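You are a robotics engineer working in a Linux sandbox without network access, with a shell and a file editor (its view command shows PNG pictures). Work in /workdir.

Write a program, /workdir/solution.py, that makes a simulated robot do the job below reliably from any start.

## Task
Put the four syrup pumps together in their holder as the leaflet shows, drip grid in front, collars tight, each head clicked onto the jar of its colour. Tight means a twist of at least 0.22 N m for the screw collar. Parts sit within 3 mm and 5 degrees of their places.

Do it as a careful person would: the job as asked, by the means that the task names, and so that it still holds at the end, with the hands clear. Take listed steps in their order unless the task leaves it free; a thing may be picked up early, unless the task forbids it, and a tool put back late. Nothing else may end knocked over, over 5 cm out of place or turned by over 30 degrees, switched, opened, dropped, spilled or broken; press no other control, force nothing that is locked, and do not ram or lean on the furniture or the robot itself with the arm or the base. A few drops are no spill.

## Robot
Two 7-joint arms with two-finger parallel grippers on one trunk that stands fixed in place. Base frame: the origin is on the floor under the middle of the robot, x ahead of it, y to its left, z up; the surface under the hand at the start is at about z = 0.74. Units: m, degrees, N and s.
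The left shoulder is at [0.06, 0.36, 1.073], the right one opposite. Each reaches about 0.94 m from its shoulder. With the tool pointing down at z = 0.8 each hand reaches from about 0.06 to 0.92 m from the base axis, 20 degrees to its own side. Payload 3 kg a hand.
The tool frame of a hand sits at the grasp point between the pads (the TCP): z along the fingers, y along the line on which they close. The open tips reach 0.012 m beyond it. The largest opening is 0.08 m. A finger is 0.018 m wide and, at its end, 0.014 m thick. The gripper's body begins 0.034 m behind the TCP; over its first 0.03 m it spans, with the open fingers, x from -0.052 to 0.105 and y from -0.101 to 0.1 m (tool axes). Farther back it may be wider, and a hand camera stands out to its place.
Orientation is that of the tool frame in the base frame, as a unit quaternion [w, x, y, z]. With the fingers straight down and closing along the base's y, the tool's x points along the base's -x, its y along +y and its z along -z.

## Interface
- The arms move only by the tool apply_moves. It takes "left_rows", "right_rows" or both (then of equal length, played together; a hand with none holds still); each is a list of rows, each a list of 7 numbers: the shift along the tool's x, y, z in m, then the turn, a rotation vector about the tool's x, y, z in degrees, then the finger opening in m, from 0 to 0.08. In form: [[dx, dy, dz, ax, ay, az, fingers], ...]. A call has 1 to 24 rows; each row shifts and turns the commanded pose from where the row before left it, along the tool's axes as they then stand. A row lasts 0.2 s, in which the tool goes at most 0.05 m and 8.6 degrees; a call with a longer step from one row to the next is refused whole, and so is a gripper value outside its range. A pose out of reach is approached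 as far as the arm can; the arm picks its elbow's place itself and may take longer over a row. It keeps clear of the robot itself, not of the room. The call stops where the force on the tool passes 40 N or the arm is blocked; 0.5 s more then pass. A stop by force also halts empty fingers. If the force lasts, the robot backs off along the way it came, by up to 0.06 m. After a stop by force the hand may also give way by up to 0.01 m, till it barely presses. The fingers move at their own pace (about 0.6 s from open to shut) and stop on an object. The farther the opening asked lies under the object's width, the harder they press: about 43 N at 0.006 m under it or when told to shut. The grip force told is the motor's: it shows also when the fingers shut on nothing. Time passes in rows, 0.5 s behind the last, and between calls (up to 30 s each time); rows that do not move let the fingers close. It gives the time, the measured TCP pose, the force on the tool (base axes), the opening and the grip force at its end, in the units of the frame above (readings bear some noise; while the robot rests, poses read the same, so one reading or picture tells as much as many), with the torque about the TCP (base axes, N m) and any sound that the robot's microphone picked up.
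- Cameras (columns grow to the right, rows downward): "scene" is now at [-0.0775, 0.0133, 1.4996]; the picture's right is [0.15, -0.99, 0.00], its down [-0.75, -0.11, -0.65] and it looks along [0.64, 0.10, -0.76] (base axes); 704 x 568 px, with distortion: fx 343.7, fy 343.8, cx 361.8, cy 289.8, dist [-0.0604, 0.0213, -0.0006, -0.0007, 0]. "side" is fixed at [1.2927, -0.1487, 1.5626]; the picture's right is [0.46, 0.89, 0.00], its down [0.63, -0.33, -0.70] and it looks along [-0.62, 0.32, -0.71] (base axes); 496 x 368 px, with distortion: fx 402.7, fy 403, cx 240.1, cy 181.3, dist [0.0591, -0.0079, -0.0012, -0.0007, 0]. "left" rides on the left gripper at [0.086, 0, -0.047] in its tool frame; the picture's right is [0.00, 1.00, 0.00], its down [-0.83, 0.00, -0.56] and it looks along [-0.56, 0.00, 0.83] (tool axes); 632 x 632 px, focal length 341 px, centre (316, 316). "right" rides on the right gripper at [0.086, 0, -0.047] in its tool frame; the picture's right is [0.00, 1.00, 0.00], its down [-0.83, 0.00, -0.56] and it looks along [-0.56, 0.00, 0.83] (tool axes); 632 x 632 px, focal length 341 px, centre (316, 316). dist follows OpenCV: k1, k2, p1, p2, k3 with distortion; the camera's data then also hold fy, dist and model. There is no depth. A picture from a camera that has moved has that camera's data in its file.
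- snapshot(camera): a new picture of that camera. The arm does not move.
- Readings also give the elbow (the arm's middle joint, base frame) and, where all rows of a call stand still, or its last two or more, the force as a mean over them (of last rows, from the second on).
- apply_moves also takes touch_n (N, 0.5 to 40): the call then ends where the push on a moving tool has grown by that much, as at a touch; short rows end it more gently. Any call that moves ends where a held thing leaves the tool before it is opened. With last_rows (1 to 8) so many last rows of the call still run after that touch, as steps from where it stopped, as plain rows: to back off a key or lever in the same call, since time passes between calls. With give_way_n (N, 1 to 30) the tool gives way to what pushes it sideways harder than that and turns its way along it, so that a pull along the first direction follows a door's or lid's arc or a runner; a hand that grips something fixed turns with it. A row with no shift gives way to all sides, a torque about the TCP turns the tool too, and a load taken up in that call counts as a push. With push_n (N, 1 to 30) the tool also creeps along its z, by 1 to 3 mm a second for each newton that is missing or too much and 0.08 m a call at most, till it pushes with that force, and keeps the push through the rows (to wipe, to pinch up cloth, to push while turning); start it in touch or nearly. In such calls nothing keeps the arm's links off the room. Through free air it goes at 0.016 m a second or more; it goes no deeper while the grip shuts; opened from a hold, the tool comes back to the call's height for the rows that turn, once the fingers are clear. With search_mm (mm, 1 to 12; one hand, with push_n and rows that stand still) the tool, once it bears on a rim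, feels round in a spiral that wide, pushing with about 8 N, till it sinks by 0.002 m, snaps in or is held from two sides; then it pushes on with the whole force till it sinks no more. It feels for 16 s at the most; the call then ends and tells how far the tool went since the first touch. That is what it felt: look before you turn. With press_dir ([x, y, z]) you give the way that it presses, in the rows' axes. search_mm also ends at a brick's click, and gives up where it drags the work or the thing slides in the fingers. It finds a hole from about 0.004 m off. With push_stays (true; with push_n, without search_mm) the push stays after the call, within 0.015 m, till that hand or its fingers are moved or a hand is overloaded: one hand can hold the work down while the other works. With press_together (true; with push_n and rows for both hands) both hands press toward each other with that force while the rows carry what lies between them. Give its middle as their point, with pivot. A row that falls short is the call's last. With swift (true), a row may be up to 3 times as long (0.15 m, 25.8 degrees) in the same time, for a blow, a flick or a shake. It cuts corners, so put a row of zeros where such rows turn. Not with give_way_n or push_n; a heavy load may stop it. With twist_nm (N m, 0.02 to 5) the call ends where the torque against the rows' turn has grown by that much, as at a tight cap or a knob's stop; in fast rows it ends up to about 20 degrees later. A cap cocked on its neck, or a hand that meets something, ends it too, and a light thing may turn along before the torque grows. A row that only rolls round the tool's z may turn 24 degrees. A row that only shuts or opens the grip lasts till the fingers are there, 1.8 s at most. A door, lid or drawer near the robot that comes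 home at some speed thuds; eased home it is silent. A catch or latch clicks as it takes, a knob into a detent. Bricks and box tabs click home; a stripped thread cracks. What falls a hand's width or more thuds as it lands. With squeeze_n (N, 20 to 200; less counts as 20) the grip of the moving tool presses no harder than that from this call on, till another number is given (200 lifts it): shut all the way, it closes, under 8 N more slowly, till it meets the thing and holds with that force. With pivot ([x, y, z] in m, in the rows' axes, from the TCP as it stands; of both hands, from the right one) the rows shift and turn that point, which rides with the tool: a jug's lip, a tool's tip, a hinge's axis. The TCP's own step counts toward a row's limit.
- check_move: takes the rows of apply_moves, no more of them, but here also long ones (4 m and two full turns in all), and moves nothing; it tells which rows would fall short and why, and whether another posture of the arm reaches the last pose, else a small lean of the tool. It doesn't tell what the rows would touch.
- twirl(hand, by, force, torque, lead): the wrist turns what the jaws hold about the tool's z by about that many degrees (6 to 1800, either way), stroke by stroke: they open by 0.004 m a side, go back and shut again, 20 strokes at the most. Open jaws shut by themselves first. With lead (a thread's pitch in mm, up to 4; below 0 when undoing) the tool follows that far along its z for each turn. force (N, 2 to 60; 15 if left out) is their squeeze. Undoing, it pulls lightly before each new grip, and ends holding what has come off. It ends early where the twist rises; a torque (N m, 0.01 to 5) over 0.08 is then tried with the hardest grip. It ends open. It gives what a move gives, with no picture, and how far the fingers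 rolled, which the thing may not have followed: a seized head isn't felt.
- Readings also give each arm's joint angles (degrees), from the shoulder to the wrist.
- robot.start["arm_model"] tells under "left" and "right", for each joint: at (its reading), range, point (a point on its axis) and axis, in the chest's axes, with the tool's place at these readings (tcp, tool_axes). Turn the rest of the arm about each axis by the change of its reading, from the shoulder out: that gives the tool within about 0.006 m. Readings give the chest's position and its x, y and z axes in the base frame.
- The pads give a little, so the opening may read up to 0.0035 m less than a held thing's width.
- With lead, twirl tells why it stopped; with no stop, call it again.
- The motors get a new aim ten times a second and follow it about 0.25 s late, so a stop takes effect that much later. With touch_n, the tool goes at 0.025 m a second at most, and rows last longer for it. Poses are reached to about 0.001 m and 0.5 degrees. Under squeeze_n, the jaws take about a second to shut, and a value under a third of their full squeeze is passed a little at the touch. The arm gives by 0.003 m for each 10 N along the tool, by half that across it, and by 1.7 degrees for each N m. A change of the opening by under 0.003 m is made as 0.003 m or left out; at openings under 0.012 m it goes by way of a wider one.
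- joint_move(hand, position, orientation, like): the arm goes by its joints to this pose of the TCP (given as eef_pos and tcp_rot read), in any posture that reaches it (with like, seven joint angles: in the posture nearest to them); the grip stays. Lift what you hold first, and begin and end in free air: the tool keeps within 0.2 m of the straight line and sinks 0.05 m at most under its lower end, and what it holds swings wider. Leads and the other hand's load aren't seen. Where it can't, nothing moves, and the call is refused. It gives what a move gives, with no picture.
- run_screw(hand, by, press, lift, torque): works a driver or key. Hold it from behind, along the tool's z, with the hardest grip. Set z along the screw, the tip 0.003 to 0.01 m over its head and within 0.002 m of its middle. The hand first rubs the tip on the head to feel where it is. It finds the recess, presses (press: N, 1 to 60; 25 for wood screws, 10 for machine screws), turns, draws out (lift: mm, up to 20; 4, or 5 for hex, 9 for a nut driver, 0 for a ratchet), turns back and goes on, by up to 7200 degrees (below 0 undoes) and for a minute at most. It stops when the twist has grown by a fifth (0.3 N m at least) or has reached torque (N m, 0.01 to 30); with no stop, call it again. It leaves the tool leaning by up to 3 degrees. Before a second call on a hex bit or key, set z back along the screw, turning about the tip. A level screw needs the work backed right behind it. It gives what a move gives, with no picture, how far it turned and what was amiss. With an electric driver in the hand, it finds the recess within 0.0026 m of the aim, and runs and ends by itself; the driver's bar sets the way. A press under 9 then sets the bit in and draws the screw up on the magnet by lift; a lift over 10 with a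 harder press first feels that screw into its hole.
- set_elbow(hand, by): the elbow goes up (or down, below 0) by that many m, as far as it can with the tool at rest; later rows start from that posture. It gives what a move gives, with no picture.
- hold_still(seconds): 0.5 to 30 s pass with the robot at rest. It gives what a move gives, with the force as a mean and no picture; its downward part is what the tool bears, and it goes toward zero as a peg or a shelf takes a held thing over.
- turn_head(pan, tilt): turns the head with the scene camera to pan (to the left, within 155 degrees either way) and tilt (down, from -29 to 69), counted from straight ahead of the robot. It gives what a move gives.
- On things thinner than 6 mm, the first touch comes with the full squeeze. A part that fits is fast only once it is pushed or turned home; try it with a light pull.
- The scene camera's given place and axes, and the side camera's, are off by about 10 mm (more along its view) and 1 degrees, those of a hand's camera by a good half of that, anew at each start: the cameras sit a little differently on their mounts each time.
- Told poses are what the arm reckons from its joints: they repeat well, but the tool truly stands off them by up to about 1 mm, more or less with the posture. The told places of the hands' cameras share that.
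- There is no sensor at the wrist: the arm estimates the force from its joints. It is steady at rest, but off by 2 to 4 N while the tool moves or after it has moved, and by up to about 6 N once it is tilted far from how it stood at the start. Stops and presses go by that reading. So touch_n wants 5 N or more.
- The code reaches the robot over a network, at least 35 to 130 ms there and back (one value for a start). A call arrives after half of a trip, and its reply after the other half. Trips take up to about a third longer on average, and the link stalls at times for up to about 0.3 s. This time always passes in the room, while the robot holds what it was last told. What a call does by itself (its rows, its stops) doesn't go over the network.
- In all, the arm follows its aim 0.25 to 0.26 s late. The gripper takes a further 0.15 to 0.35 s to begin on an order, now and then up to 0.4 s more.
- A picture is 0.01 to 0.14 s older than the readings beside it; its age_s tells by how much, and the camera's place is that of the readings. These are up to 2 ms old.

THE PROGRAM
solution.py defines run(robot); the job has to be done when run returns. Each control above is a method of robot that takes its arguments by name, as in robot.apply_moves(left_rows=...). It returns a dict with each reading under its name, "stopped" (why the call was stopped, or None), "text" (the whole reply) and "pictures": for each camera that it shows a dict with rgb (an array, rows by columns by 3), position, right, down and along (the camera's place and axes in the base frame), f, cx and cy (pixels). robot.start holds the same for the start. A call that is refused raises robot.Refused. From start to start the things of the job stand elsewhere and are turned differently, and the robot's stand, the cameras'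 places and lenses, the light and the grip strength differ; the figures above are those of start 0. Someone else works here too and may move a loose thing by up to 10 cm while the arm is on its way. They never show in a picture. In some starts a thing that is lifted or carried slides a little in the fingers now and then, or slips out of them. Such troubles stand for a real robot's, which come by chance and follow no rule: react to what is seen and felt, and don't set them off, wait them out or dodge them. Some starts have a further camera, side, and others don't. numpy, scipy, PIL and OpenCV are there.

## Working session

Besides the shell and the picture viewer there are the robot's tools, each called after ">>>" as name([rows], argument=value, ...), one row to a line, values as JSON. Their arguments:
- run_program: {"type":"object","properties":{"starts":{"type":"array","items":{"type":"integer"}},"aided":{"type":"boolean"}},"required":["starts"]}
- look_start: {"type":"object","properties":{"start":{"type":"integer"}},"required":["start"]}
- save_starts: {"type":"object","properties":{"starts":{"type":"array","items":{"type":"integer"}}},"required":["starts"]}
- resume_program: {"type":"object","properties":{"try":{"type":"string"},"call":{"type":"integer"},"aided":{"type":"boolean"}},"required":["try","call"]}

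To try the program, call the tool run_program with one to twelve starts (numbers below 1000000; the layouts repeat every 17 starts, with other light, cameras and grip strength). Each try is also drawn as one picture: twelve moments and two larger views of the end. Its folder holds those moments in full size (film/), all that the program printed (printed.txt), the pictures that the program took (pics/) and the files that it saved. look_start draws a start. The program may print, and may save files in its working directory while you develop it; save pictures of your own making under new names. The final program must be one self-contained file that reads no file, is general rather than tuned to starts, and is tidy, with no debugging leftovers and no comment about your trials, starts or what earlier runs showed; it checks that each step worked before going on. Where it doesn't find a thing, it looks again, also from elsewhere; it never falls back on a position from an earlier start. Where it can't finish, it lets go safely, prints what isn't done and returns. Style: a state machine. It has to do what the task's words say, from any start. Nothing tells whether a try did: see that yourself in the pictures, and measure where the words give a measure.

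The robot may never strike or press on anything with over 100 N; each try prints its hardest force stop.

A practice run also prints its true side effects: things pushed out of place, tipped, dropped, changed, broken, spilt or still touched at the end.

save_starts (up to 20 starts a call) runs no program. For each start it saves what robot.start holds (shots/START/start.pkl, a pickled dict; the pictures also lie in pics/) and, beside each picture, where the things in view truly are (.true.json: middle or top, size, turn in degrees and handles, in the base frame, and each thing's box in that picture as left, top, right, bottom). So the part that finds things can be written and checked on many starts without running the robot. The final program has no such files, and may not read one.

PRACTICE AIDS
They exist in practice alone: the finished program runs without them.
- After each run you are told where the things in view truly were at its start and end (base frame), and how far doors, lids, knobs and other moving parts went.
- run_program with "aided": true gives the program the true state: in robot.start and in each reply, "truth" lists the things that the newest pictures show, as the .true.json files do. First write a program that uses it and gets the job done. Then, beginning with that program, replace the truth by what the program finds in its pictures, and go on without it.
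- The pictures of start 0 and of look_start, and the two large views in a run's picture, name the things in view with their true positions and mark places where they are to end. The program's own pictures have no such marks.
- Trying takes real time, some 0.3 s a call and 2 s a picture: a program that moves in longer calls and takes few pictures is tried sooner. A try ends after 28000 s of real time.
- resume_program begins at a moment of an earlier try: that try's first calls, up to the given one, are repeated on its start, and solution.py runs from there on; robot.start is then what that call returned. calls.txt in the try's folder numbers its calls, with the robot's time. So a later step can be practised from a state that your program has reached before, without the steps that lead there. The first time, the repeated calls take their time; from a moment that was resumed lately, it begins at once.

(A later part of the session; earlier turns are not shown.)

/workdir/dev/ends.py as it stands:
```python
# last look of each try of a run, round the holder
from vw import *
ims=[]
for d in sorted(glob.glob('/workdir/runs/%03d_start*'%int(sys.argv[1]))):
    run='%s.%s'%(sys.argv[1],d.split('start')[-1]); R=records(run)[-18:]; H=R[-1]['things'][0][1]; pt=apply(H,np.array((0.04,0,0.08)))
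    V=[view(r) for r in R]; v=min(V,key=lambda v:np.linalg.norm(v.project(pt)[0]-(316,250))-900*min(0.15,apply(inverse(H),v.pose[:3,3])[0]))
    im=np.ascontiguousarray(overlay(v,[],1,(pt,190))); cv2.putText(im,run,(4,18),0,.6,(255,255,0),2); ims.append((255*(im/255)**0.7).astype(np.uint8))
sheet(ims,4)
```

>>> run_program(starts=[70,71,72,73,74,75,76,77,78,79,80,81])

```text
start 70: the program ran to its end; ended at 1949 s after 938 calls; force stops 0; side effects: none; picture: runs/047_start70/film.png
truly, at the start (base frame, m): drip grid middle [0.749, 0.044, 0.75], turned -94.0 degrees; strawberry syrup jar middle [0.755, 0.302, 0.792], turned -104.0 degrees; pump body middle [0.512, -0.024, 0.752], turned 154.0 degrees; pineapple syrup jar middle [0.667, 0.311, 0.792], turned -103.0 degrees; pump body middle [0.571, -0.024, 0.758], turned 159.0 degrees; mint syrup jar middle [0.865, 0.365, 0.792], turned -68.0 degrees; pump body middle [0.397, -0.193, 0.752], turned 111.0 degrees; grape syrup jar middle [0.687, 0.426, 0.792], turned -86.0 degrees; pump body middle [0.484, -0.455, 0.752], turned 141.0 degrees; screw collar middle [0.55, -0.181, 0.749], turned 172.0 degrees; red pump head middle [0.471, 0.307, 0.754], turned -112.0 degrees; screw collar middle [0.484, -0.28, 0.749], turned -60.0 degrees; yellow pump head middle [0.553, 0.53, 0.754], turned -130.0 degrees; screw collar middle [0.569, -0.311, 0.749], turned -122.0 degrees; green pump head middle [0.47, 0.231, 0.754], turned -103.0 degrees; screw collar middle [0.657, -0.414, 0.749], turned -33.0 degrees
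truly, at the end (base frame, m): drip grid middle [0.585, 0.049, 0.754], turned -90.0 degrees; strawberry syrup jar middle [0.655, 0.185, 0.796], turned -91.0 degrees; pump body middle [0.656, 0.094, 0.825], turned 96.0 degrees; pineapple syrup jar middle [0.655, 0.095, 0.796], turned -89.0 degrees; pump body middle [0.656, -0.086, 0.825], turned -62.0 degrees; mint syrup jar middle [0.655, 0.005, 0.796], turned -89.0 degrees; pump body middle [0.655, 0.184, 0.825], turned 97.0 degrees; grape syrup jar middle [0.656, -0.085, 0.796], turned -89.0 degrees; pump body middle [0.655, 0.005, 0.825], turned -161.0 degrees; screw collar middle [0.656, -0.085, 0.844], turned 167.0 degrees; red pump head middle [0.633, 0.184, 0.894], turned -90.0 degrees; screw collar middle [0.655, 0.005, 0.844], turned -63.0 degrees; yellow pump head middle [0.634, 0.094, 0.894], turned -90.0 degrees; screw collar middle [0.655, 0.185, 0.844], turned -128.0 degrees; green pump head middle [0.633, 0.005, 0.894], turned -90.0 degrees; screw collar middle [0.655, 0.095, 0.844], turned -42.0 degrees
carry: the hand was stopped: stopped in row 4 (left hand): the held thing left the tool; the commanded pose is now the measured one
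pick: the collar is no longer where it was
pick: the hand was stopped: stopped in row 5 (right hand): the held thing left the tool; the commanded pose is now the measured one
carry: the hand was stopped: stopped in row 6 (right hand): the held thing left the tool; the commanded pose is now the measured one
The four pumps stand finished in their holder.
calls 938 t 1949 real 2899 cpu 226

start 71: the program ran to its end; ended at 1557 s after 721 calls; force stops 0; side effects: none; picture: runs/047_start71/film.png
truly, at the start (base frame, m): drip grid middle [0.752, 0.075, 0.75], turned -92.0 degrees; strawberry syrup jar middle [0.823, 0.34, 0.792], turned 54.0 degrees; pump body middle [0.67, -0.096, 0.777], turned 31.0 degrees; pineapple syrup jar middle [0.719, 0.305, 0.792], turned -111.0 degrees; pump body middle [0.508, -0.482, 0.752], turned 70.0 degrees; mint syrup jar middle [0.784, 0.471, 0.792], turned -104.0 degrees; pump body middle [0.917, -0.235, 0.752], turned -114.0 degrees; grape syrup jar middle [0.702, 0.434, 0.792], turned -92.0 degrees; pump body middle [0.587, 0.058, 0.756], turned 8.0 degrees; screw collar middle [0.506, -0.184, 0.749], turned -61.0 degrees; red pump head middle [0.541, 0.362, 0.754], turned -94.0 degrees; screw collar middle [0.529, -0.257, 0.749], turned 171.0 degrees; yellow pump head middle [0.665, 0.542, 0.754], turned 137.0 degrees; screw collar middle [0.578, -0.391, 0.749], turned 130.0 degrees; green pump head middle [0.451, 0.242, 0.754], turned -68.0 degrees; screw collar middle [0.766, -0.374, 0.749], turned -82.0 degrees
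truly, at the end (base frame, m): drip grid middle [0.585, 0.049, 0.754], turned -90.0 degrees; strawberry syrup jar middle [0.655, 0.184, 0.796], turned 91.0 degrees; pump body middle [0.656, -0.085, 0.825], turned 94.0 degrees; pineapple syrup jar middle [0.655, 0.096, 0.796], turned 180.0 degrees; pump body middle [0.656, 0.185, 0.825], turned 96.0 degrees; mint syrup jar middle [0.656, 0.006, 0.796], turned -90.0 degrees; pump body middle [0.656, 0.096, 0.825], turned 115.0 degrees; grape syrup jar middle [0.656, -0.085, 0.796], turned -90.0 degrees; pump body middle [0.656, 0.006, 0.825], turned 42.0 degrees; screw collar middle [0.656, -0.085, 0.844], turned -73.0 degrees; red pump head middle [0.634, 0.185, 0.894], turned -90.0 degrees; screw collar middle [0.656, 0.006, 0.844], turned 165.0 degrees; yellow pump head middle [0.634, 0.096, 0.894], turned -90.0 degrees; screw collar middle [0.655, 0.096, 0.844], turned 115.0 degrees; green pump head middle [0.634, 0.006, 0.894], turned -90.0 degrees; screw collar middle [0.655, 0.184, 0.844], turned -118.0 degrees
pick: the hand was stopped: stopped in row 5 (left hand): the held thing left the tool; the commanded pose is now the measured one
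The four pumps stand finished in their holder.
calls 721 t 1557 real 2189 cpu 126

start 72: the program ran to its end; ended at 1473 s after 655 calls; force stops 0; side effects: none; picture: runs/047_start72/film.png
truly, at the start (base frame, m): drip grid middle [0.742, -0.014, 0.75], turned -97.0 degrees; strawberry syrup jar middle [0.775, 0.209, 0.792], turned -100.0 degrees; pump body middle [0.551, -0.459, 0.752], turned -90.0 degrees; pineapple syrup jar middle [0.671, 0.214, 0.792], turned -97.0 degrees; pump body middle [0.361, -0.291, 0.752], turned -124.0 degrees; mint syrup jar middle [0.881, 0.28, 0.792], turned -81.0 degrees; pump body middle [0.707, -0.271, 0.752], turned -89.0 degrees; grape syrup jar middle [0.695, 0.322, 0.792], turned -69.0 degrees; pump body middle [0.739, -0.563, 0.752], turned -42.0 degrees; screw collar middle [0.494, -0.235, 0.749], turned -105.0 degrees; red pump head middle [0.575, 0.257, 0.754], turned -83.0 degrees; screw collar middle [0.582, -0.336, 0.749], turned -100.0 degrees; yellow pump head middle [0.453, 0.252, 0.754], turned -134.0 degrees; screw collar middle [0.59, -0.542, 0.749], turned 84.0 degrees; green pump head middle [0.45, 0.138, 0.754], turned -55.0 degrees; screw collar middle [0.653, -0.481, 0.749], turned -86.0 degrees
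truly, at the end (base frame, m): drip grid middle [0.584, -0.049, 0.754], turned -90.0 degrees; strawberry syrup jar middle [0.656, 0.085, 0.796], turned -89.0 degrees; pump body middle [0.656, -0.094, 0.825], turned 79.0 degrees; pineapple syrup jar middle [0.656, -0.004, 0.796], turned -90.0 degrees; pump body middle [0.655, 0.085, 0.825], turned -55.0 degrees; mint syrup jar middle [0.656, -0.094, 0.796], turned -90.0 degrees; pump body middle [0.656, -0.004, 0.825], turned -50.0 degrees; grape syrup jar middle [0.656, -0.186, 0.796], turned -90.0 degrees; pump body middle [0.655, -0.185, 0.825], turned -42.0 degrees; screw collar middle [0.656, -0.094, 0.844], turned -128.0 degrees; red pump head middle [0.633, 0.086, 0.894], turned -91.0 degrees; screw collar middle [0.656, 0.085, 0.844], turned -101.0 degrees; yellow pump head middle [0.634, -0.004, 0.894], turned -90.0 degrees; screw collar middle [0.656, -0.186, 0.844], turned 76.0 degrees; green pump head middle [0.634, -0.094, 0.894], turned -90.0 degrees; screw collar middle [0.656, -0.004, 0.844], turned -90.0 degrees
carry: the hand was stopped: stopped in row 13 (right hand): the held thing left the tool; the commanded pose is now the measured one
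The four pumps stand finished in their holder.
calls 655 t 1473 real 1993 cpu 105

start 73: the program ran to its end; ended at 1685 s after 776 calls; force stops 1, the hardest at 40 N; side effects: none; picture: runs/047_start73/film.png
truly, at the start (base frame, m): drip grid middle [0.753, 0.16, 0.75], turned -98.0 degrees; strawberry syrup jar middle [0.772, 0.441, 0.792], turned -67.0 degrees; pump body middle [0.713, -0.056, 0.752], turned -97.0 degrees; pineapple syrup jar middle [0.661, 0.412, 0.792], turned 3.0 degrees; pump body middle [0.867, -0.168, 0.752], turned -80.0 degrees; mint syrup jar middle [0.797, 0.545, 0.792], turned -97.0 degrees; pump body middle [0.598, 0.011, 0.758], turned -4.0 degrees; grape syrup jar middle [0.664, 0.497, 0.792], turned 94.0 degrees; pump body middle [0.757, -0.295, 0.752], turned 134.0 degrees; screw collar middle [0.582, -0.078, 0.749], turned -173.0 degrees; red pump head middle [0.477, 0.395, 0.754], turned -93.0 degrees; screw collar middle [0.454, -0.121, 0.749], turned -98.0 degrees; yellow pump head middle [0.532, 0.59, 0.754], turned 66.0 degrees; screw collar middle [0.517, -0.228, 0.749], turned -117.0 degrees; green pump head middle [0.495, 0.331, 0.754], turned -102.0 degrees; screw collar middle [0.65, -0.308, 0.749], turned -92.0 degrees
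truly, at the end (base frame, m): drip grid middle [0.584, 0.149, 0.754], turned -90.0 degrees; strawberry syrup jar middle [0.655, 0.284, 0.796], turned 91.0 degrees; pump body middle [0.655, 0.105, 0.825], turned 176.0 degrees; pineapple syrup jar middle [0.655, 0.195, 0.796], turned 1.0 degrees; pump body middle [0.656, 0.195, 0.825], turned 105.0 degrees; mint syrup jar middle [0.655, 0.105, 0.796], turned -89.0 degrees; pump body middle [0.656, 0.285, 0.825], turned 61.0 degrees; grape syrup jar middle [0.655, 0.015, 0.796], turned 91.0 degrees; screw collar middle [0.655, 0.284, 0.844], turned 179.0 degrees; red pump head middle [0.634, 0.285, 0.894], turned -90.0 degrees; screw collar middle [0.655, 0.015, 0.844], turned -99.0 degrees; yellow pump head middle [0.634, 0.195, 0.894], turned -90.0 degrees; screw collar middle [0.655, 0.105, 0.844], turned -125.0 degrees; green pump head middle [0.633, 0.105, 0.894], turned -90.0 degrees; screw collar middle [0.655, 0.195, 0.844], turned -139.0 degrees; purple pump head middle [0.633, 0.015, 0.894], turned -90.0 degrees
carry: the hand was stopped: stopped in row 4 (left hand): the held thing left the tool; the commanded pose is now the measured one
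The four pumps stand finished in their holder.
calls 776 t 1685 real 2341 cpu 131

start 74: the program ran to its end; ended at 1525 s after 687 calls; force stops 0; side effects: none; picture: runs/047_start74/film.png
truly, at the start (base frame, m): drip grid middle [0.772, 0.135, 0.75], turned -97.0 degrees; strawberry syrup jar middle [0.765, 0.403, 0.792], turned 167.0 degrees; pump body middle [0.627, -0.102, 0.753], turned -91.0 degrees; pineapple syrup jar middle [0.679, 0.377, 0.792], turned -89.0 degrees; pump body middle [0.579, 0.074, 0.756], turned 159.0 degrees; mint syrup jar middle [0.767, 0.5, 0.792], turned -75.0 degrees; pump body middle [0.787, -0.354, 0.752], turned -115.0 degrees; grape syrup jar middle [0.677, 0.496, 0.792], turned -70.0 degrees; pump body middle [0.552, -0.044, 0.763], turned -39.0 degrees; screw collar middle [0.553, -0.132, 0.749], turned -127.0 degrees; red pump head middle [0.453, 0.301, 0.754], turned -67.0 degrees; screw collar middle [0.473, -0.17, 0.749], turned -117.0 degrees; yellow pump head middle [0.579, 0.565, 0.754], turned -88.0 degrees; screw collar middle [0.543, -0.345, 0.749], turned -102.0 degrees; green pump head middle [0.499, 0.233, 0.754], turned -103.0 degrees; screw collar middle [0.655, -0.376, 0.749], turned -94.0 degrees
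truly, at the end (base frame, m): drip grid middle [0.584, 0.1, 0.754], turned -90.0 degrees; strawberry syrup jar middle [0.656, 0.235, 0.796], turned 180.0 degrees; pump body middle [0.655, 0.055, 0.825], turned -119.0 degrees; pineapple syrup jar middle [0.655, 0.145, 0.796], turned -91.0 degrees; pump body middle [0.655, -0.036, 0.825], turned 73.0 degrees; mint syrup jar middle [0.656, 0.055, 0.796], turned -89.0 degrees; pump body middle [0.656, 0.235, 0.825], turned 125.0 degrees; grape syrup jar middle [0.655, -0.036, 0.796], turned -90.0 degrees; pump body middle [0.656, 0.144, 0.825], turned 7.0 degrees; screw collar middle [0.655, -0.036, 0.844], turned -133.0 degrees; red pump head middle [0.634, 0.235, 0.894], turned -90.0 degrees; screw collar middle [0.656, 0.055, 0.844], turned -122.0 degrees; yellow pump head middle [0.634, 0.144, 0.894], turned -90.0 degrees; screw collar middle [0.656, 0.235, 0.844], turned 127.0 degrees; green pump head middle [0.633, 0.055, 0.894], turned -90.0 degrees; screw collar middle [0.655, 0.145, 0.844], turned -102.0 degrees
The four pumps stand finished in their holder.
calls 687 t 1525 real 2199 cpu 130

start 75: the program ran to its end; ended at 1557 s after 713 calls; force stops 0; side effects: none; picture: runs/047_start75/film.png
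truly, at the start (base frame, m): drip grid middle [0.752, 0.006, 0.75], turned -89.0 degrees; strawberry syrup jar middle [0.79, 0.235, 0.792], turned 72.0 degrees; pump body middle [0.49, 0.014, 0.752], turned 167.0 degrees; pineapple syrup jar middle [0.77, 0.318, 0.792], turned -83.0 degrees; pump body middle [0.467, -0.26, 0.752], turned 116.0 degrees; mint syrup jar middle [0.801, 0.475, 0.792], turned -53.0 degrees; pump body middle [0.833, -0.025, 0.752], turned -17.0 degrees; grape syrup jar middle [0.684, 0.404, 0.792], turned -92.0 degrees; pump body middle [0.828, -0.31, 0.752], turned 17.0 degrees; screw collar middle [0.573, -0.152, 0.749], turned 69.0 degrees; red pump head middle [0.474, 0.289, 0.754], turned -54.0 degrees; screw collar middle [0.593, -0.309, 0.749], turned 27.0 degrees; yellow pump head middle [0.464, 0.447, 0.754], turned -63.0 degrees; screw collar middle [0.524, -0.433, 0.749], turned 147.0 degrees; green pump head middle [0.628, 0.295, 0.754], turned -81.0 degrees; screw collar middle [0.605, -0.393, 0.749], turned -89.0 degrees
truly, at the end (base frame, m): drip grid middle [0.584, 0.05, 0.754], turned -90.0 degrees; strawberry syrup jar middle [0.655, 0.185, 0.796], turned 90.0 degrees; pump body middle [0.656, 0.004, 0.825], turned -148.0 degrees; pineapple syrup jar middle [0.655, 0.095, 0.796], turned -89.0 degrees; pump body middle [0.655, -0.086, 0.825], turned -134.0 degrees; mint syrup jar middle [0.656, 0.004, 0.796], turned -90.0 degrees; pump body middle [0.655, 0.185, 0.825], turned -32.0 degrees; grape syrup jar middle [0.655, -0.086, 0.796], turned -89.0 degrees; pump body middle [0.655, 0.094, 0.825], turned 57.0 degrees; screw collar middle [0.655, -0.086, 0.844], turned 64.0 degrees; red pump head middle [0.633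, 0.185, 0.894], turned -90.0 degrees; screw collar middle [0.655, 0.185, 0.844], turned 25.0 degrees; yellow pump head middle [0.633, 0.094, 0.894], turned -89.0 degrees; screw collar middle [0.655, 0.095, 0.844], turned 147.0 degrees; green pump head middle [0.634, 0.004, 0.894], turned -89.0 degrees; screw collar middle [0.656, 0.004, 0.844], turned -98.0 degrees
carry: the hand was stopped: stopped in row 7 (left hand): the held thing left the tool; the commanded pose is now the measured one
The four pumps stand finished in their holder.
calls 713 t 1557 real 2067 cpu 106

start 76: the program ran to its end; ended at 1588 s after 738 calls; force stops 0; side effects: none; picture: runs/047_start76/film.png
truly, at the start (base frame, m): drip grid middle [0.538, 0.048, 0.75], turned 95.0 degrees; strawberry syrup jar middle [0.479, -0.24, 0.792], turned 103.0 degrees; pump body middle [0.673, 0.581, 0.752], turned 76.0 degrees; pineapple syrup jar middle [0.586, -0.175, 0.792], turned 85.0 degrees; pump body middle [0.919, 0.454, 0.752], turned -7.0 degrees; mint syrup jar middle [0.477, -0.372, 0.792], turned 128.0 degrees; pump body middle [0.493, 0.49, 0.752], turned -12.0 degrees; grape syrup jar middle [0.578, -0.325, 0.792], turned 84.0 degrees; pump body middle [0.72, 0.188, 0.758], turned -171.0 degrees; screw collar middle [0.758, 0.261, 0.749], turned -6.0 degrees; red pump head middle [0.705, -0.262, 0.754], turned 73.0 degrees; screw collar middle [0.848, 0.266, 0.749], turned 87.0 degrees; yellow pump head middle [0.722, -0.39, 0.754], turned 66.0 degrees; screw collar middle [0.73, 0.356, 0.749], turned -117.0 degrees; green pump head middle [0.805, -0.157, 0.754], turned -145.0 degrees; screw collar middle [0.665, 0.474, 0.749], turned 96.0 degrees
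truly, at the end (base frame, m): drip grid middle [0.717, 0.05, 0.754], turned 90.0 degrees; strawberry syrup jar middle [0.646, -0.086, 0.796], turned 90.0 degrees; pump body middle [0.645, 0.185, 0.825], turned -147.0 degrees; pineapple syrup jar middle [0.645, 0.005, 0.796], turned 89.0 degrees; pump body middle [0.645, 0.005, 0.825], turned 177.0 degrees; mint syrup jar middle [0.646, 0.095, 0.796], turned 90.0 degrees; pump body middle [0.645, 0.095, 0.825], turned -67.0 degrees; grape syrup jar middle [0.645, 0.185, 0.796], turned 90.0 degrees; pump body middle [0.646, -0.085, 0.825], turned 26.0 degrees; screw collar middle [0.646, 0.095, 0.844], turned -6.0 degrees; red pump head middle [0.668, -0.085, 0.894], turned 90.0 degrees; screw collar middle [0.645, 0.005, 0.844], turned 83.0 degrees; yellow pump head middle [0.667, 0.005, 0.894], turned 90.0 degrees; screw collar middle [0.645, 0.185, 0.844], turned -125.0 degrees; green pump head middle [0.667, 0.095, 0.894], turned 90.0 degrees; screw collar middle [0.646, -0.086, 0.844], turned 89.0 degrees
pick: the green jar is no longer where it was
The four pumps stand finished in their holder.
calls 738 t 1588 real 2427 cpu 147

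start 77: the program ran to its end; ended at 1896 s after 848 calls; force stops 0; side effects: none; picture: runs/047_start77/film.png
truly, at the start (base frame, m): drip grid middle [0.724, 0.162, 0.75], turned -88.0 degrees; strawberry syrup jar middle [0.849, 0.436, 0.792], turned -107.0 degrees; pump body middle [0.632, 0.184, 0.813], turned -103.0 degrees; pineapple syrup jar middle [0.743, 0.407, 0.792], turned -122.0 degrees; pump body middle [0.598, 0.005, 0.758], turned -169.0 degrees; mint syrup jar middle [0.762, 0.517, 0.792], turned -173.0 degrees; pump body middle [0.857, -0.177, 0.752], turned 132.0 degrees; grape syrup jar middle [0.675, 0.498, 0.792], turned -71.0 degrees; pump body middle [0.504, -0.098, 0.753], turned 48.0 degrees; screw collar middle [0.445, -0.068, 0.749], turned -98.0 degrees; red pump head middle [0.583, 0.466, 0.754], turned -98.0 degrees; screw collar middle [0.438, -0.149, 0.749], turned -106.0 degrees; yellow pump head middle [0.528, 0.599, 0.754], turned -90.0 degrees; screw collar middle [0.537, -0.272, 0.749], turned -95.0 degrees; green pump head middle [0.437, 0.373, 0.754], turned -95.0 degrees; screw collar middle [0.706, -0.315, 0.749], turned -96.0 degrees
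truly, at the end (base frame, m): drip grid middle [0.585, 0.149, 0.754], turned -90.0 degrees; strawberry syrup jar middle [0.655, 0.285, 0.796], turned -90.0 degrees; pump body middle [0.655, 0.284, 0.825], turned -47.0 degrees; pineapple syrup jar middle [0.655, 0.195, 0.796], turned -91.0 degrees; pump body middle [0.655, 0.194, 0.825], turned 120.0 degrees; mint syrup jar middle [0.655, 0.105, 0.796], turned 180.0 degrees; pump body middle [0.655, 0.105, 0.825], turned -12.0 degrees; grape syrup jar middle [0.655, 0.016, 0.796], turned -90.0 degrees; pump body middle [0.655, 0.015, 0.825], turned 11.0 degrees; screw collar middle [0.655, 0.105, 0.844], turned -100.0 degrees; red pump head middle [0.633, 0.284, 0.894], turned -89.0 degrees; screw collar middle [0.655, 0.016, 0.844], turned -113.0 degrees; yellow pump head middle [0.633, 0.194, 0.894], turned -90.0 degrees; screw collar middle [0.655, 0.195, 0.844], turned -102.0 degrees; green pump head middle [0.633, 0.105, 0.894], turned -90.0 degrees; screw collar middle [0.655, 0.285, 0.844], turned 169.0 degrees
carry: the hand was stopped: stopped in row 9 (left hand): the held thing left the tool; the commanded pose is now the measured one
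carry: the hand was stopped: stopped in row 5 (right hand): the held thing left the tool; the commanded pose is now the measured one
pick: the collar is no longer where it was
The four pumps stand finished in their holder.
calls 848 t 1896 real 2816 cpu 243

start 78: the program ran to its end; ended at 1524 s after 650 calls; force stops 0; side effects: none; picture: runs/047_start78/film.png
truly, at the start (base frame, m): drip grid middle [0.755, 0.15, 0.75], turned -90.0 degrees; strawberry syrup jar middle [0.866, 0.436, 0.792], turned 15.0 degrees; pump body middle [0.46, 0.011, 0.752], turned 173.0 degrees; pineapple syrup jar middle [0.73, 0.403, 0.792], turned 58.0 degrees; pump body middle [0.653, -0.068, 0.758], turned 103.0 degrees; mint syrup jar middle [0.823, 0.568, 0.792], turned 105.0 degrees; pump body middle [0.755, -0.28, 0.758], turned 100.0 degrees; grape syrup jar middle [0.723, 0.494, 0.792], turned -83.0 degrees; pump body middle [0.797, -0.387, 0.752], turned -108.0 degrees; screw collar middle [0.583, -0.077, 0.749], turned -63.0 degrees; red pump head middle [0.46, 0.419, 0.754], turned -70.0 degrees; screw collar middle [0.524, -0.171, 0.749], turned -156.0 degrees; yellow pump head middle [0.619, 0.603, 0.754], turned -76.0 degrees; screw collar middle [0.526, -0.329, 0.749], turned 37.0 degrees; green pump head middle [0.493, 0.291, 0.754], turned -110.0 degrees; screw collar middle [0.679, -0.28, 0.749], turned -89.0 degrees
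truly, at the end (base frame, m): drip grid middle [0.584, 0.151, 0.754], turned -90.0 degrees; strawberry syrup jar middle [0.656, 0.284, 0.796], turned 90.0 degrees; pump body middle [0.655, 0.014, 0.825], turned 131.0 degrees; pineapple syrup jar middle [0.655, 0.194, 0.796], turned 90.0 degrees; pump body middle [0.656, 0.284, 0.825], turned -27.0 degrees; mint syrup jar middle [0.656, 0.106, 0.796], turned 90.0 degrees; pump body middle [0.655, 0.194, 0.825], turned 88.0 degrees; grape syrup jar middle [0.654, 0.014, 0.796], turned -90.0 degrees; pump body middle [0.656, 0.106, 0.825], turned 50.0 degrees; screw collar middle [0.656, 0.284, 0.844], turned -70.0 degrees; red pump head middle [0.634, 0.284, 0.894], turned -90.0 degrees; screw collar middle [0.654, 0.014, 0.844], turned -158.0 degrees; yellow pump head middle [0.633, 0.194, 0.894], turned -90.0 degrees; screw collar middle [0.656, 0.106, 0.844], turned 33.0 degrees; green pump head middle [0.634, 0.106, 0.894], turned -90.0 degrees; screw collar middle [0.655, 0.194, 0.844], turned -122.0 degrees
The four pumps stand finished in their holder.
calls 650 t 1524 real 2443 cpu 274

start 79: the program ran to its end; ended at 1586 s after 696 calls; force stops 0; side effects: none; picture: runs/047_start79/film.png
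truly, at the start (base frame, m): drip grid middle [0.787, 0.089, 0.75], turned -96.0 degrees; strawberry syrup jar middle [0.854, 0.34, 0.792], turned -95.0 degrees; pump body middle [0.677, 0.164, 0.782], turned 41.0 degrees; pineapple syrup jar middle [0.68, 0.313, 0.792], turned -102.0 degrees; pump body middle [0.812, -0.173, 0.752], turned -134.0 degrees; mint syrup jar middle [0.865, 0.45, 0.792], turned -93.0 degrees; pump body middle [0.59, -0.361, 0.752], turned 86.0 degrees; grape syrup jar middle [0.771, 0.384, 0.792], turned -118.0 degrees; pump body middle [0.491, -0.187, 0.752], turned 0.0 degrees; screw collar middle [0.579, -0.187, 0.749], turned -159.0 degrees; red pump head middle [0.476, 0.272, 0.754], turned -107.0 degrees; screw collar middle [0.589, -0.284, 0.749], turned -107.0 degrees; yellow pump head middle [0.463, 0.389, 0.754], turned -77.0 degrees; screw collar middle [0.513, -0.459, 0.749], turned 8.0 degrees; green pump head middle [0.489, 0.173, 0.754], turned -51.0 degrees; screw collar middle [0.78, -0.401, 0.749], turned 142.0 degrees
truly, at the end (base frame, m): drip grid middle [0.584, 0.049, 0.754], turned -90.0 degrees; strawberry syrup jar middle [0.656, 0.184, 0.796], turned -89.0 degrees; pump body middle [0.656, -0.086, 0.825], turned -73.0 degrees; pineapple syrup jar middle [0.654, 0.094, 0.796], turned -90.0 degrees; pump body middle [0.655, 0.185, 0.825], turned 113.0 degrees; mint syrup jar middle [0.656, 0.006, 0.796], turned -90.0 degrees; pump body middle [0.655, 0.094, 0.825], turned -137.0 degrees; grape syrup jar middle [0.656, -0.086, 0.796], turned -89.0 degrees; pump body middle [0.656, 0.005, 0.825], turned 22.0 degrees; screw collar middle [0.656, 0.006, 0.844], turned -166.0 degrees; red pump head middle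 [0.633, 0.185, 0.894], turned -91.0 degrees; screw collar middle [0.656, 0.184, 0.844], turned -159.0 degrees; yellow pump head middle [0.633, 0.094, 0.894], turned -91.0 degrees; screw collar middle [0.654, 0.094, 0.844], turned 1.0 degrees; green pump head middle [0.634, 0.006, 0.894], turned -91.0 degrees; screw collar middle [0.656, -0.086, 0.844], turned 136.0 degrees
The four pumps stand finished in their holder.
calls 696 t 1586 real 2253 cpu 132

start 80: the program ran to its end; ended at 1720 s after 812 calls; force stops 0; side effects: none; picture: runs/047_start80/film.png
truly, at the start (base frame, m): drip grid middle [0.73, 0.117, 0.75], turned -91.0 degrees; strawberry syrup jar middle [0.752, 0.411, 0.792], turned -82.0 degrees; pump body middle [0.705, -0.318, 0.752], turned -51.0 degrees; pineapple syrup jar middle [0.675, 0.41, 0.792], turned -94.0 degrees; pump body middle [0.908, -0.179, 0.752], turned 144.0 degrees; mint syrup jar middle [0.817, 0.538, 0.792], turned -105.0 degrees; pump body middle [0.763, -0.294, 0.752], turned 10.0 degrees; grape syrup jar middle [0.668, 0.489, 0.792], turned -80.0 degrees; pump body middle [0.5, -0.371, 0.752], turned 87.0 degrees; screw collar middle [0.492, -0.08, 0.749], turned -143.0 degrees; red pump head middle [0.472, 0.37, 0.754], turned -104.0 degrees; screw collar middle [0.507, -0.165, 0.749], turned -21.0 degrees; yellow pump head middle [0.615, 0.604, 0.754], turned 90.0 degrees; screw collar middle [0.454, -0.249, 0.749], turned 82.0 degrees; green pump head middle [0.579, 0.408, 0.754], turned -123.0 degrees; screw collar middle [0.596, -0.21, 0.749], turned -98.0 degrees
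truly, at the end (base frame, m): drip grid middle [0.583, 0.151, 0.754], turned -90.0 degrees; strawberry syrup jar middle [0.655, 0.285, 0.796], turned -89.0 degrees; pump body middle [0.656, 0.194, 0.825], turned -50.0 degrees; pineapple syrup jar middle [0.656, 0.195, 0.796], turned -90.0 degrees; pump body middle [0.655, 0.284, 0.825], turned 9.0 degrees; mint syrup jar middle [0.656, 0.104, 0.796], turned -89.0 degrees; pump body middle [0.656, 0.014, 0.825], turned 18.0 degrees; grape syrup jar middle [0.656, 0.014, 0.796], turned -90.0 degrees; pump body middle [0.655, 0.104, 0.825], turned -26.0 degrees; screw collar middle [0.656, 0.014, 0.844], turned -152.0 degrees; red pump head middle [0.633, 0.284, 0.894], turned -90.0 degrees; screw collar middle [0.656, 0.104, 0.844], turned -37.0 degrees; yellow pump head middle [0.634, 0.194, 0.894], turned -91.0 degrees; screw collar middle [0.656, 0.195, 0.844], turned 72.0 degrees; green pump head middle [0.633, 0.104, 0.894], turned -89.0 degrees; screw collar middle [0.655, 0.285, 0.844], turned -60.0 degrees
carry: the hand was stopped: stopped in row 20 (right hand): the held thing left the tool; the commanded pose is now the measured one
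pick: the hand was stopped: stopped in row 5 (right hand): the held thing left the tool; the commanded pose is now the measured one
fit: the body does not go home
The yellow jar is not in its seat.
The four pumps stand finished in their holder.
calls 812 t 1720 real 2672 cpu 227

start 81: the program ran to its end; ended at 1803 s after 846 calls; force stops 0; side effects: none; picture: runs/047_start81/film.png
truly, at the start (base frame, m): drip grid middle [0.795, -0.011, 0.75], turned -95.0 degrees; strawberry syrup jar middle [0.845, 0.302, 0.792], turned -58.0 degrees; pump body middle [0.481, -0.179, 0.752], turned -85.0 degrees; pineapple syrup jar middle [0.715, 0.254, 0.792], turned 174.0 degrees; pump body middle [0.707, -0.228, 0.752], turned 99.0 degrees; mint syrup jar middle [0.723, 0.438, 0.792], turned -118.0 degrees; pump body middle [0.578, -0.463, 0.752], turned -12.0 degrees; grape syrup jar middle [0.749, 0.352, 0.792], turned -93.0 degrees; pump body middle [0.9, -0.298, 0.753], turned 25.0 degrees; screw collar middle [0.603, -0.219, 0.749], turned -7.0 degrees; red pump head middle [0.513, 0.309, 0.754], turned -85.0 degrees; screw collar middle [0.532, -0.334, 0.749], turned -84.0 degrees; yellow pump head middle [0.509, 0.445, 0.754], turned -58.0 degrees; screw collar middle [0.617, -0.301, 0.749], turned 158.0 degrees; green pump head middle [0.605, 0.245, 0.754], turned -101.0 degrees; screw collar middle [0.648, -0.453, 0.749], turned -101.0 degrees
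truly, at the end (base frame, m): drip grid middle [0.633, 0.0, 0.754], turned -90.0 degrees; strawberry syrup jar middle [0.706, 0.134, 0.796], turned -89.0 degrees; pump body middle [0.706, -0.044, 0.825], turned -20.0 degrees; pineapple syrup jar middle [0.705, 0.045, 0.796], turned 180.0 degrees; pump body middle [0.705, 0.134, 0.825], turned 6.0 degrees; mint syrup jar middle [0.706, -0.045, 0.796], turned -180.0 degrees; pump body middle [0.705, -0.135, 0.825], turned -10.0 degrees; grape syrup jar middle [0.705, -0.135, 0.796], turned -89.0 degrees; screw collar middle [0.705, 0.045, 0.844], turned -21.0 degrees; red pump head middle [0.683, 0.134, 0.894], turned -89.0 degrees; screw collar middle [0.706, 0.134, 0.844], turned 154.0 degrees; yellow pump head middle [0.684, 0.045, 0.894], turned -90.0 degrees; screw collar middle [0.705, -0.135, 0.844], turned 152.0 degrees; green pump head middle [0.684, -0.044, 0.894], turned -90.0 degrees; screw collar middle [0.706, -0.045, 0.844], turned -89.0 degrees; purple pump head middle [0.683, -0.135, 0.894], turned -90.0 degrees
carry: the hand was stopped: stopped in row 7 (left hand): the held thing left the tool; the commanded pose is now the measured one
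carry: the hand was stopped: stopped in row 4 (left hand): the held thing left the tool; the commanded pose is now the measured one
The four pumps stand finished in their holder.
calls 846 t 1803 real 2654 cpu 232
```

```bash
cd /workdir/dev; python ends.py 47; ls -la /tmp/a.png
```

```text
-rw-r--r-- 1 agent agent 2611057 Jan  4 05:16 /tmp/a.png
```

View /tmp/a.png

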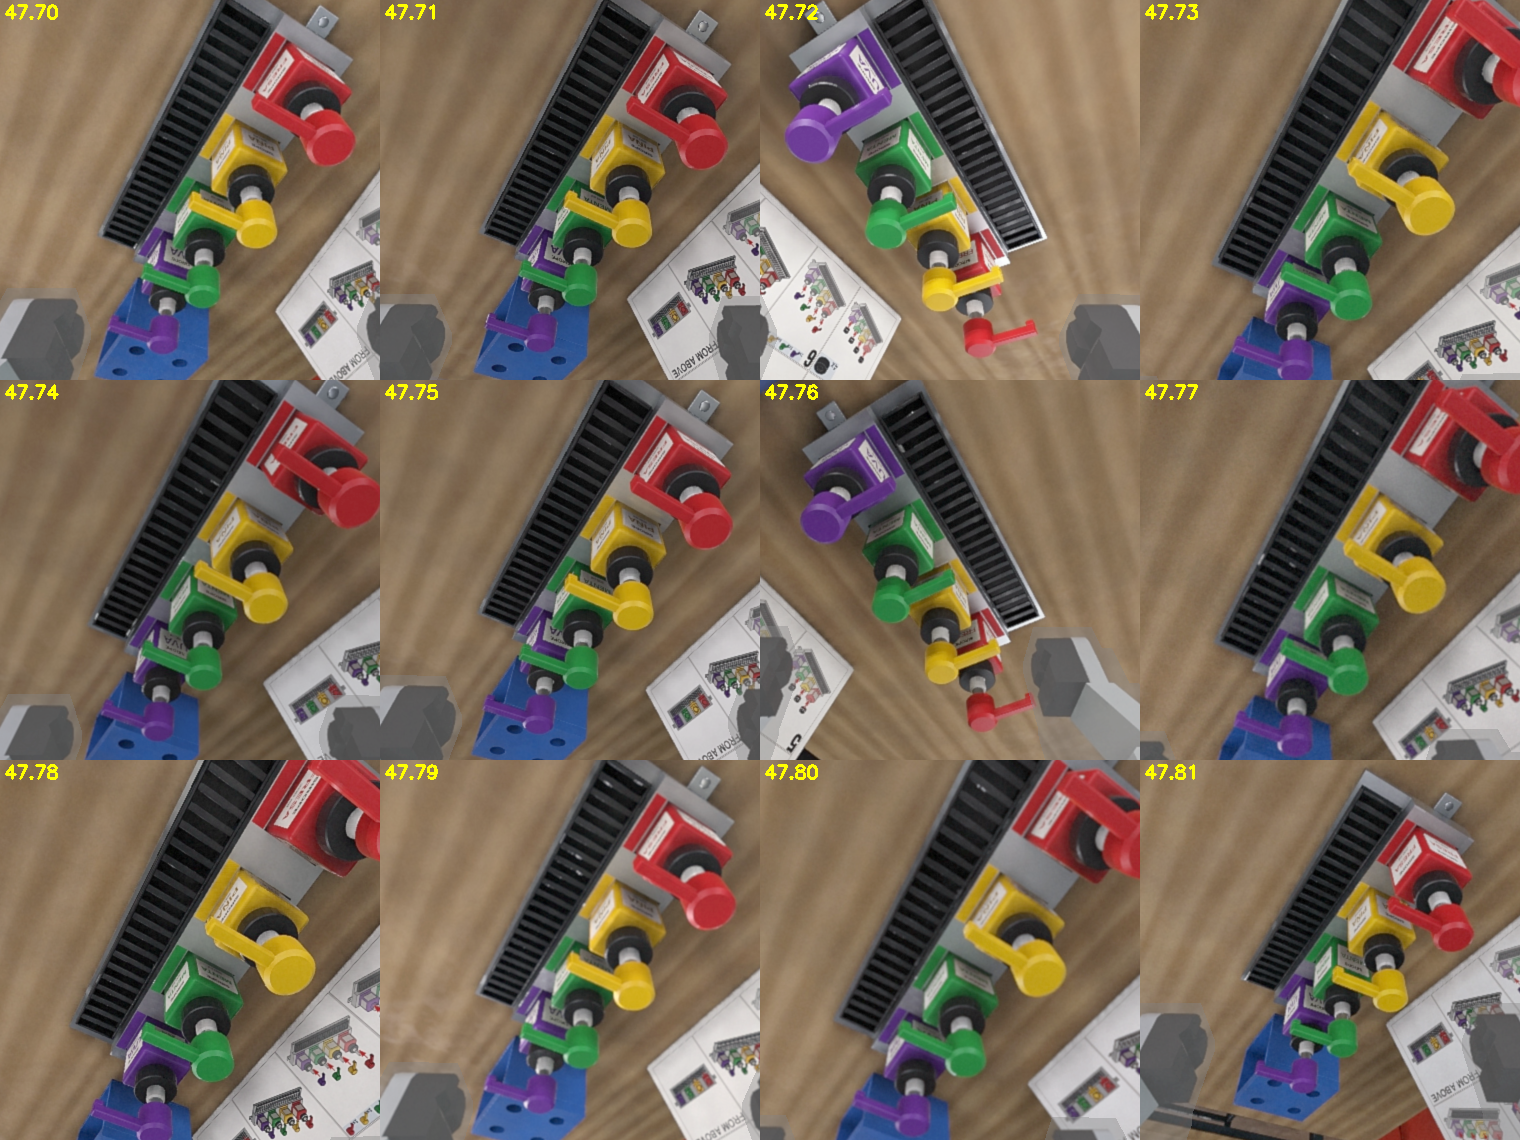

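```bash
cd /workdir/dev; cat lg.sh; echo; grep -n "TROUBLE\|SURVEY\|  plan" ../runs/047_start80/log.txt | cut -d: -f2- | cut -c1-130 | head -50; grep "passed\|40 N\|40\.[0-9] N" ../runs/047_start73/log.txt | cut -c1-220 | head -5
```

```text
#!/bin/bash
# lg.sh run from to [all]
f=$(ls -d /workdir/runs/$(printf %03d ${1%%.*})_start$( [[ $1 == *.* ]] && echo ${1##*.} || echo "*"))/log.txt
if [ -n "$4" ]; then awk -v a=$2 -v b=$3 '$1>=a && $1<=b' $f | cut -c1-${4}; else awk -v a=${2:-0} -v b=${3:-99999} '$1>=a && $1<=b' $f | grep -v "^[0-9]*     [at]\|# find\|CHOOSE\|CARRY\| PICK t\|RELEASE\| AIM " | cut -c1-130; fi

0 SURVEY t0
37   plan PICK right body [ 0.903 -0.185  0.759] lean26 c2.8 [  7.  -1. -15.] skew9 None c4.1 cpu10
52 !!! TROUBLE the hand was stopped: stopped in row 20 (right hand): the held thing left the tool; the commanded pose is now the m
55 SURVEY t96
93   plan SLIDE left grid [0.731 0.117 0.772] lean0 c1.6 cpu28
106   plan PICK left grid [0.753 0.116 0.765] lean0 c0.1 [ 0.  0. 25.] skew0 tray c1.2 cpu3
132   plan SETTLE right grid [0.585 0.15  0.776] lean0 c0.0 cpu0
137   plan PICK left red jar [0.752 0.412 0.82 ] lean0 c0.0 [ 0.  0. 80.] skew0 red c0.1 cpu2
164   plan PICK left yellow jar [0.676 0.41  0.82 ] lean0 c0.0 [ 0.  0. 80.] skew0 yellow c0.1 cpu1
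189   plan PICK left purple jar [0.669 0.49  0.82 ] lean0 c0.0 [ 0.  0. 80.] skew0 purple c0.3 cpu1
215   plan PICK left green jar [0.818 0.538 0.82 ] lean0 c0.0 [ 0.  0. 80.] skew0 green c0.3 cpu0
240   plan PICK right body [ 0.772 -0.351  0.76 ] lean23 c0.2 [ 0.  0. 51.] skew0 purple c1.4 cpu1
265   plan PICK right body [0.432 0.089 0.761] lean38 c0.3 [ 0.  0. 51.] skew0 red c1.2 cpu1
289   plan PICK right body [ 0.558 -0.376  0.76 ] lean38 c0.3 [ 0.  0. 51.] skew0 yellow c1.3 cpu1
299 !!! TROUBLE the hand was stopped: stopped in row 5 (right hand): the held thing left the tool; the commanded pose is now the m
302 SURVEY t526
341   plan PICK right body [ 0.559 -0.375  0.76 ] lean8 c0.0 [ 0.  0. 51.] skew0 green c1.9 cpu1
367   plan PICK right body [ 0.661 -0.356  0.76 ] lean8 c0.1 [ 0.  0. 51.] skew0 yellow c2.8 cpu0
425 !!! TROUBLE the body does not go home
432 SURVEY t761
470   plan PICK left body [0.465 0.138 0.76 ] lean38 c0.5 [ 0.  0. 51.] skew0 yellow c1.3 cpu0
499   plan PICK left collar [ 0.492 -0.08   0.764] lean0 c0.0 [ 0.  0. 24.] skew0 purple c0.7 cpu11
522   plan TIGHTEN left collar [0.657 0.016 0.865] lean0 c0.6 cpu0
530   plan PICK left collar [ 0.508 -0.165  0.764] lean0 c0.0 [ 0.  0. 24.] skew0 green c0.7 cpu7
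553   plan TIGHTEN left collar [0.655 0.104 0.865] lean0 c0.6 cpu0
561   plan PICK left collar [ 0.454 -0.248  0.764] lean0 c0.0 [ 0.  0. 24.] skew0 yellow c0.8 cpu3
592   plan TIGHTEN left collar [0.654 0.194 0.865] lean0 c0.6 cpu0
600   plan PICK left collar [ 0.597 -0.21   0.766] lean20 c0.9 [ 0.  0. 26.] skew0 red c1.8 cpu2
624   plan TIGHTEN left collar [0.654 0.285 0.865] lean0 c0.6 cpu0
631   plan PICK left green head [0.598 0.397 0.757] lean0 c0.0 [ 0.  0. 17.] skew0 green c0.3 cpu1
657   plan CLICK left green head [0.656 0.104 0.92 ] lean0 c0.0 cpu0
666   plan PICK left red head [0.493 0.365 0.758] lean10 c0.4 [ 0.  0. 18.] skew0 red c0.5 cpu1
691   plan CLICK left red head [0.654 0.284 0.92 ] lean0 c0.0 cpu0
700   plan PICK left yellow head [0.593 0.605 0.757] lean0 c0.0 [ 0.  0. 17.] skew0 yellow c0.5 cpu0
729   plan CLICK left yellow head [0.655 0.194 0.92 ] lean0 c0.0 cpu0
737   plan PICK left purple head [0.462 0.438 0.758] lean10 c0.4 [ 0.  0. 18.] skew0 purple c0.7 cpu0
764   plan CLICK left purple head [0.656 0.014 0.92 ] lean0 c0.0 cpu0
772 SURVEY t1676
180     apply r 24 T20 [0.5877, 0.1579, 0.7748] [-0.1, -0.2, 3.2] 0.0395 [35, 58, 13, 74, -15, 49, -128] stopped in row 20 (right hand): the force on the tool passed its limit at 40 N (the readin
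```

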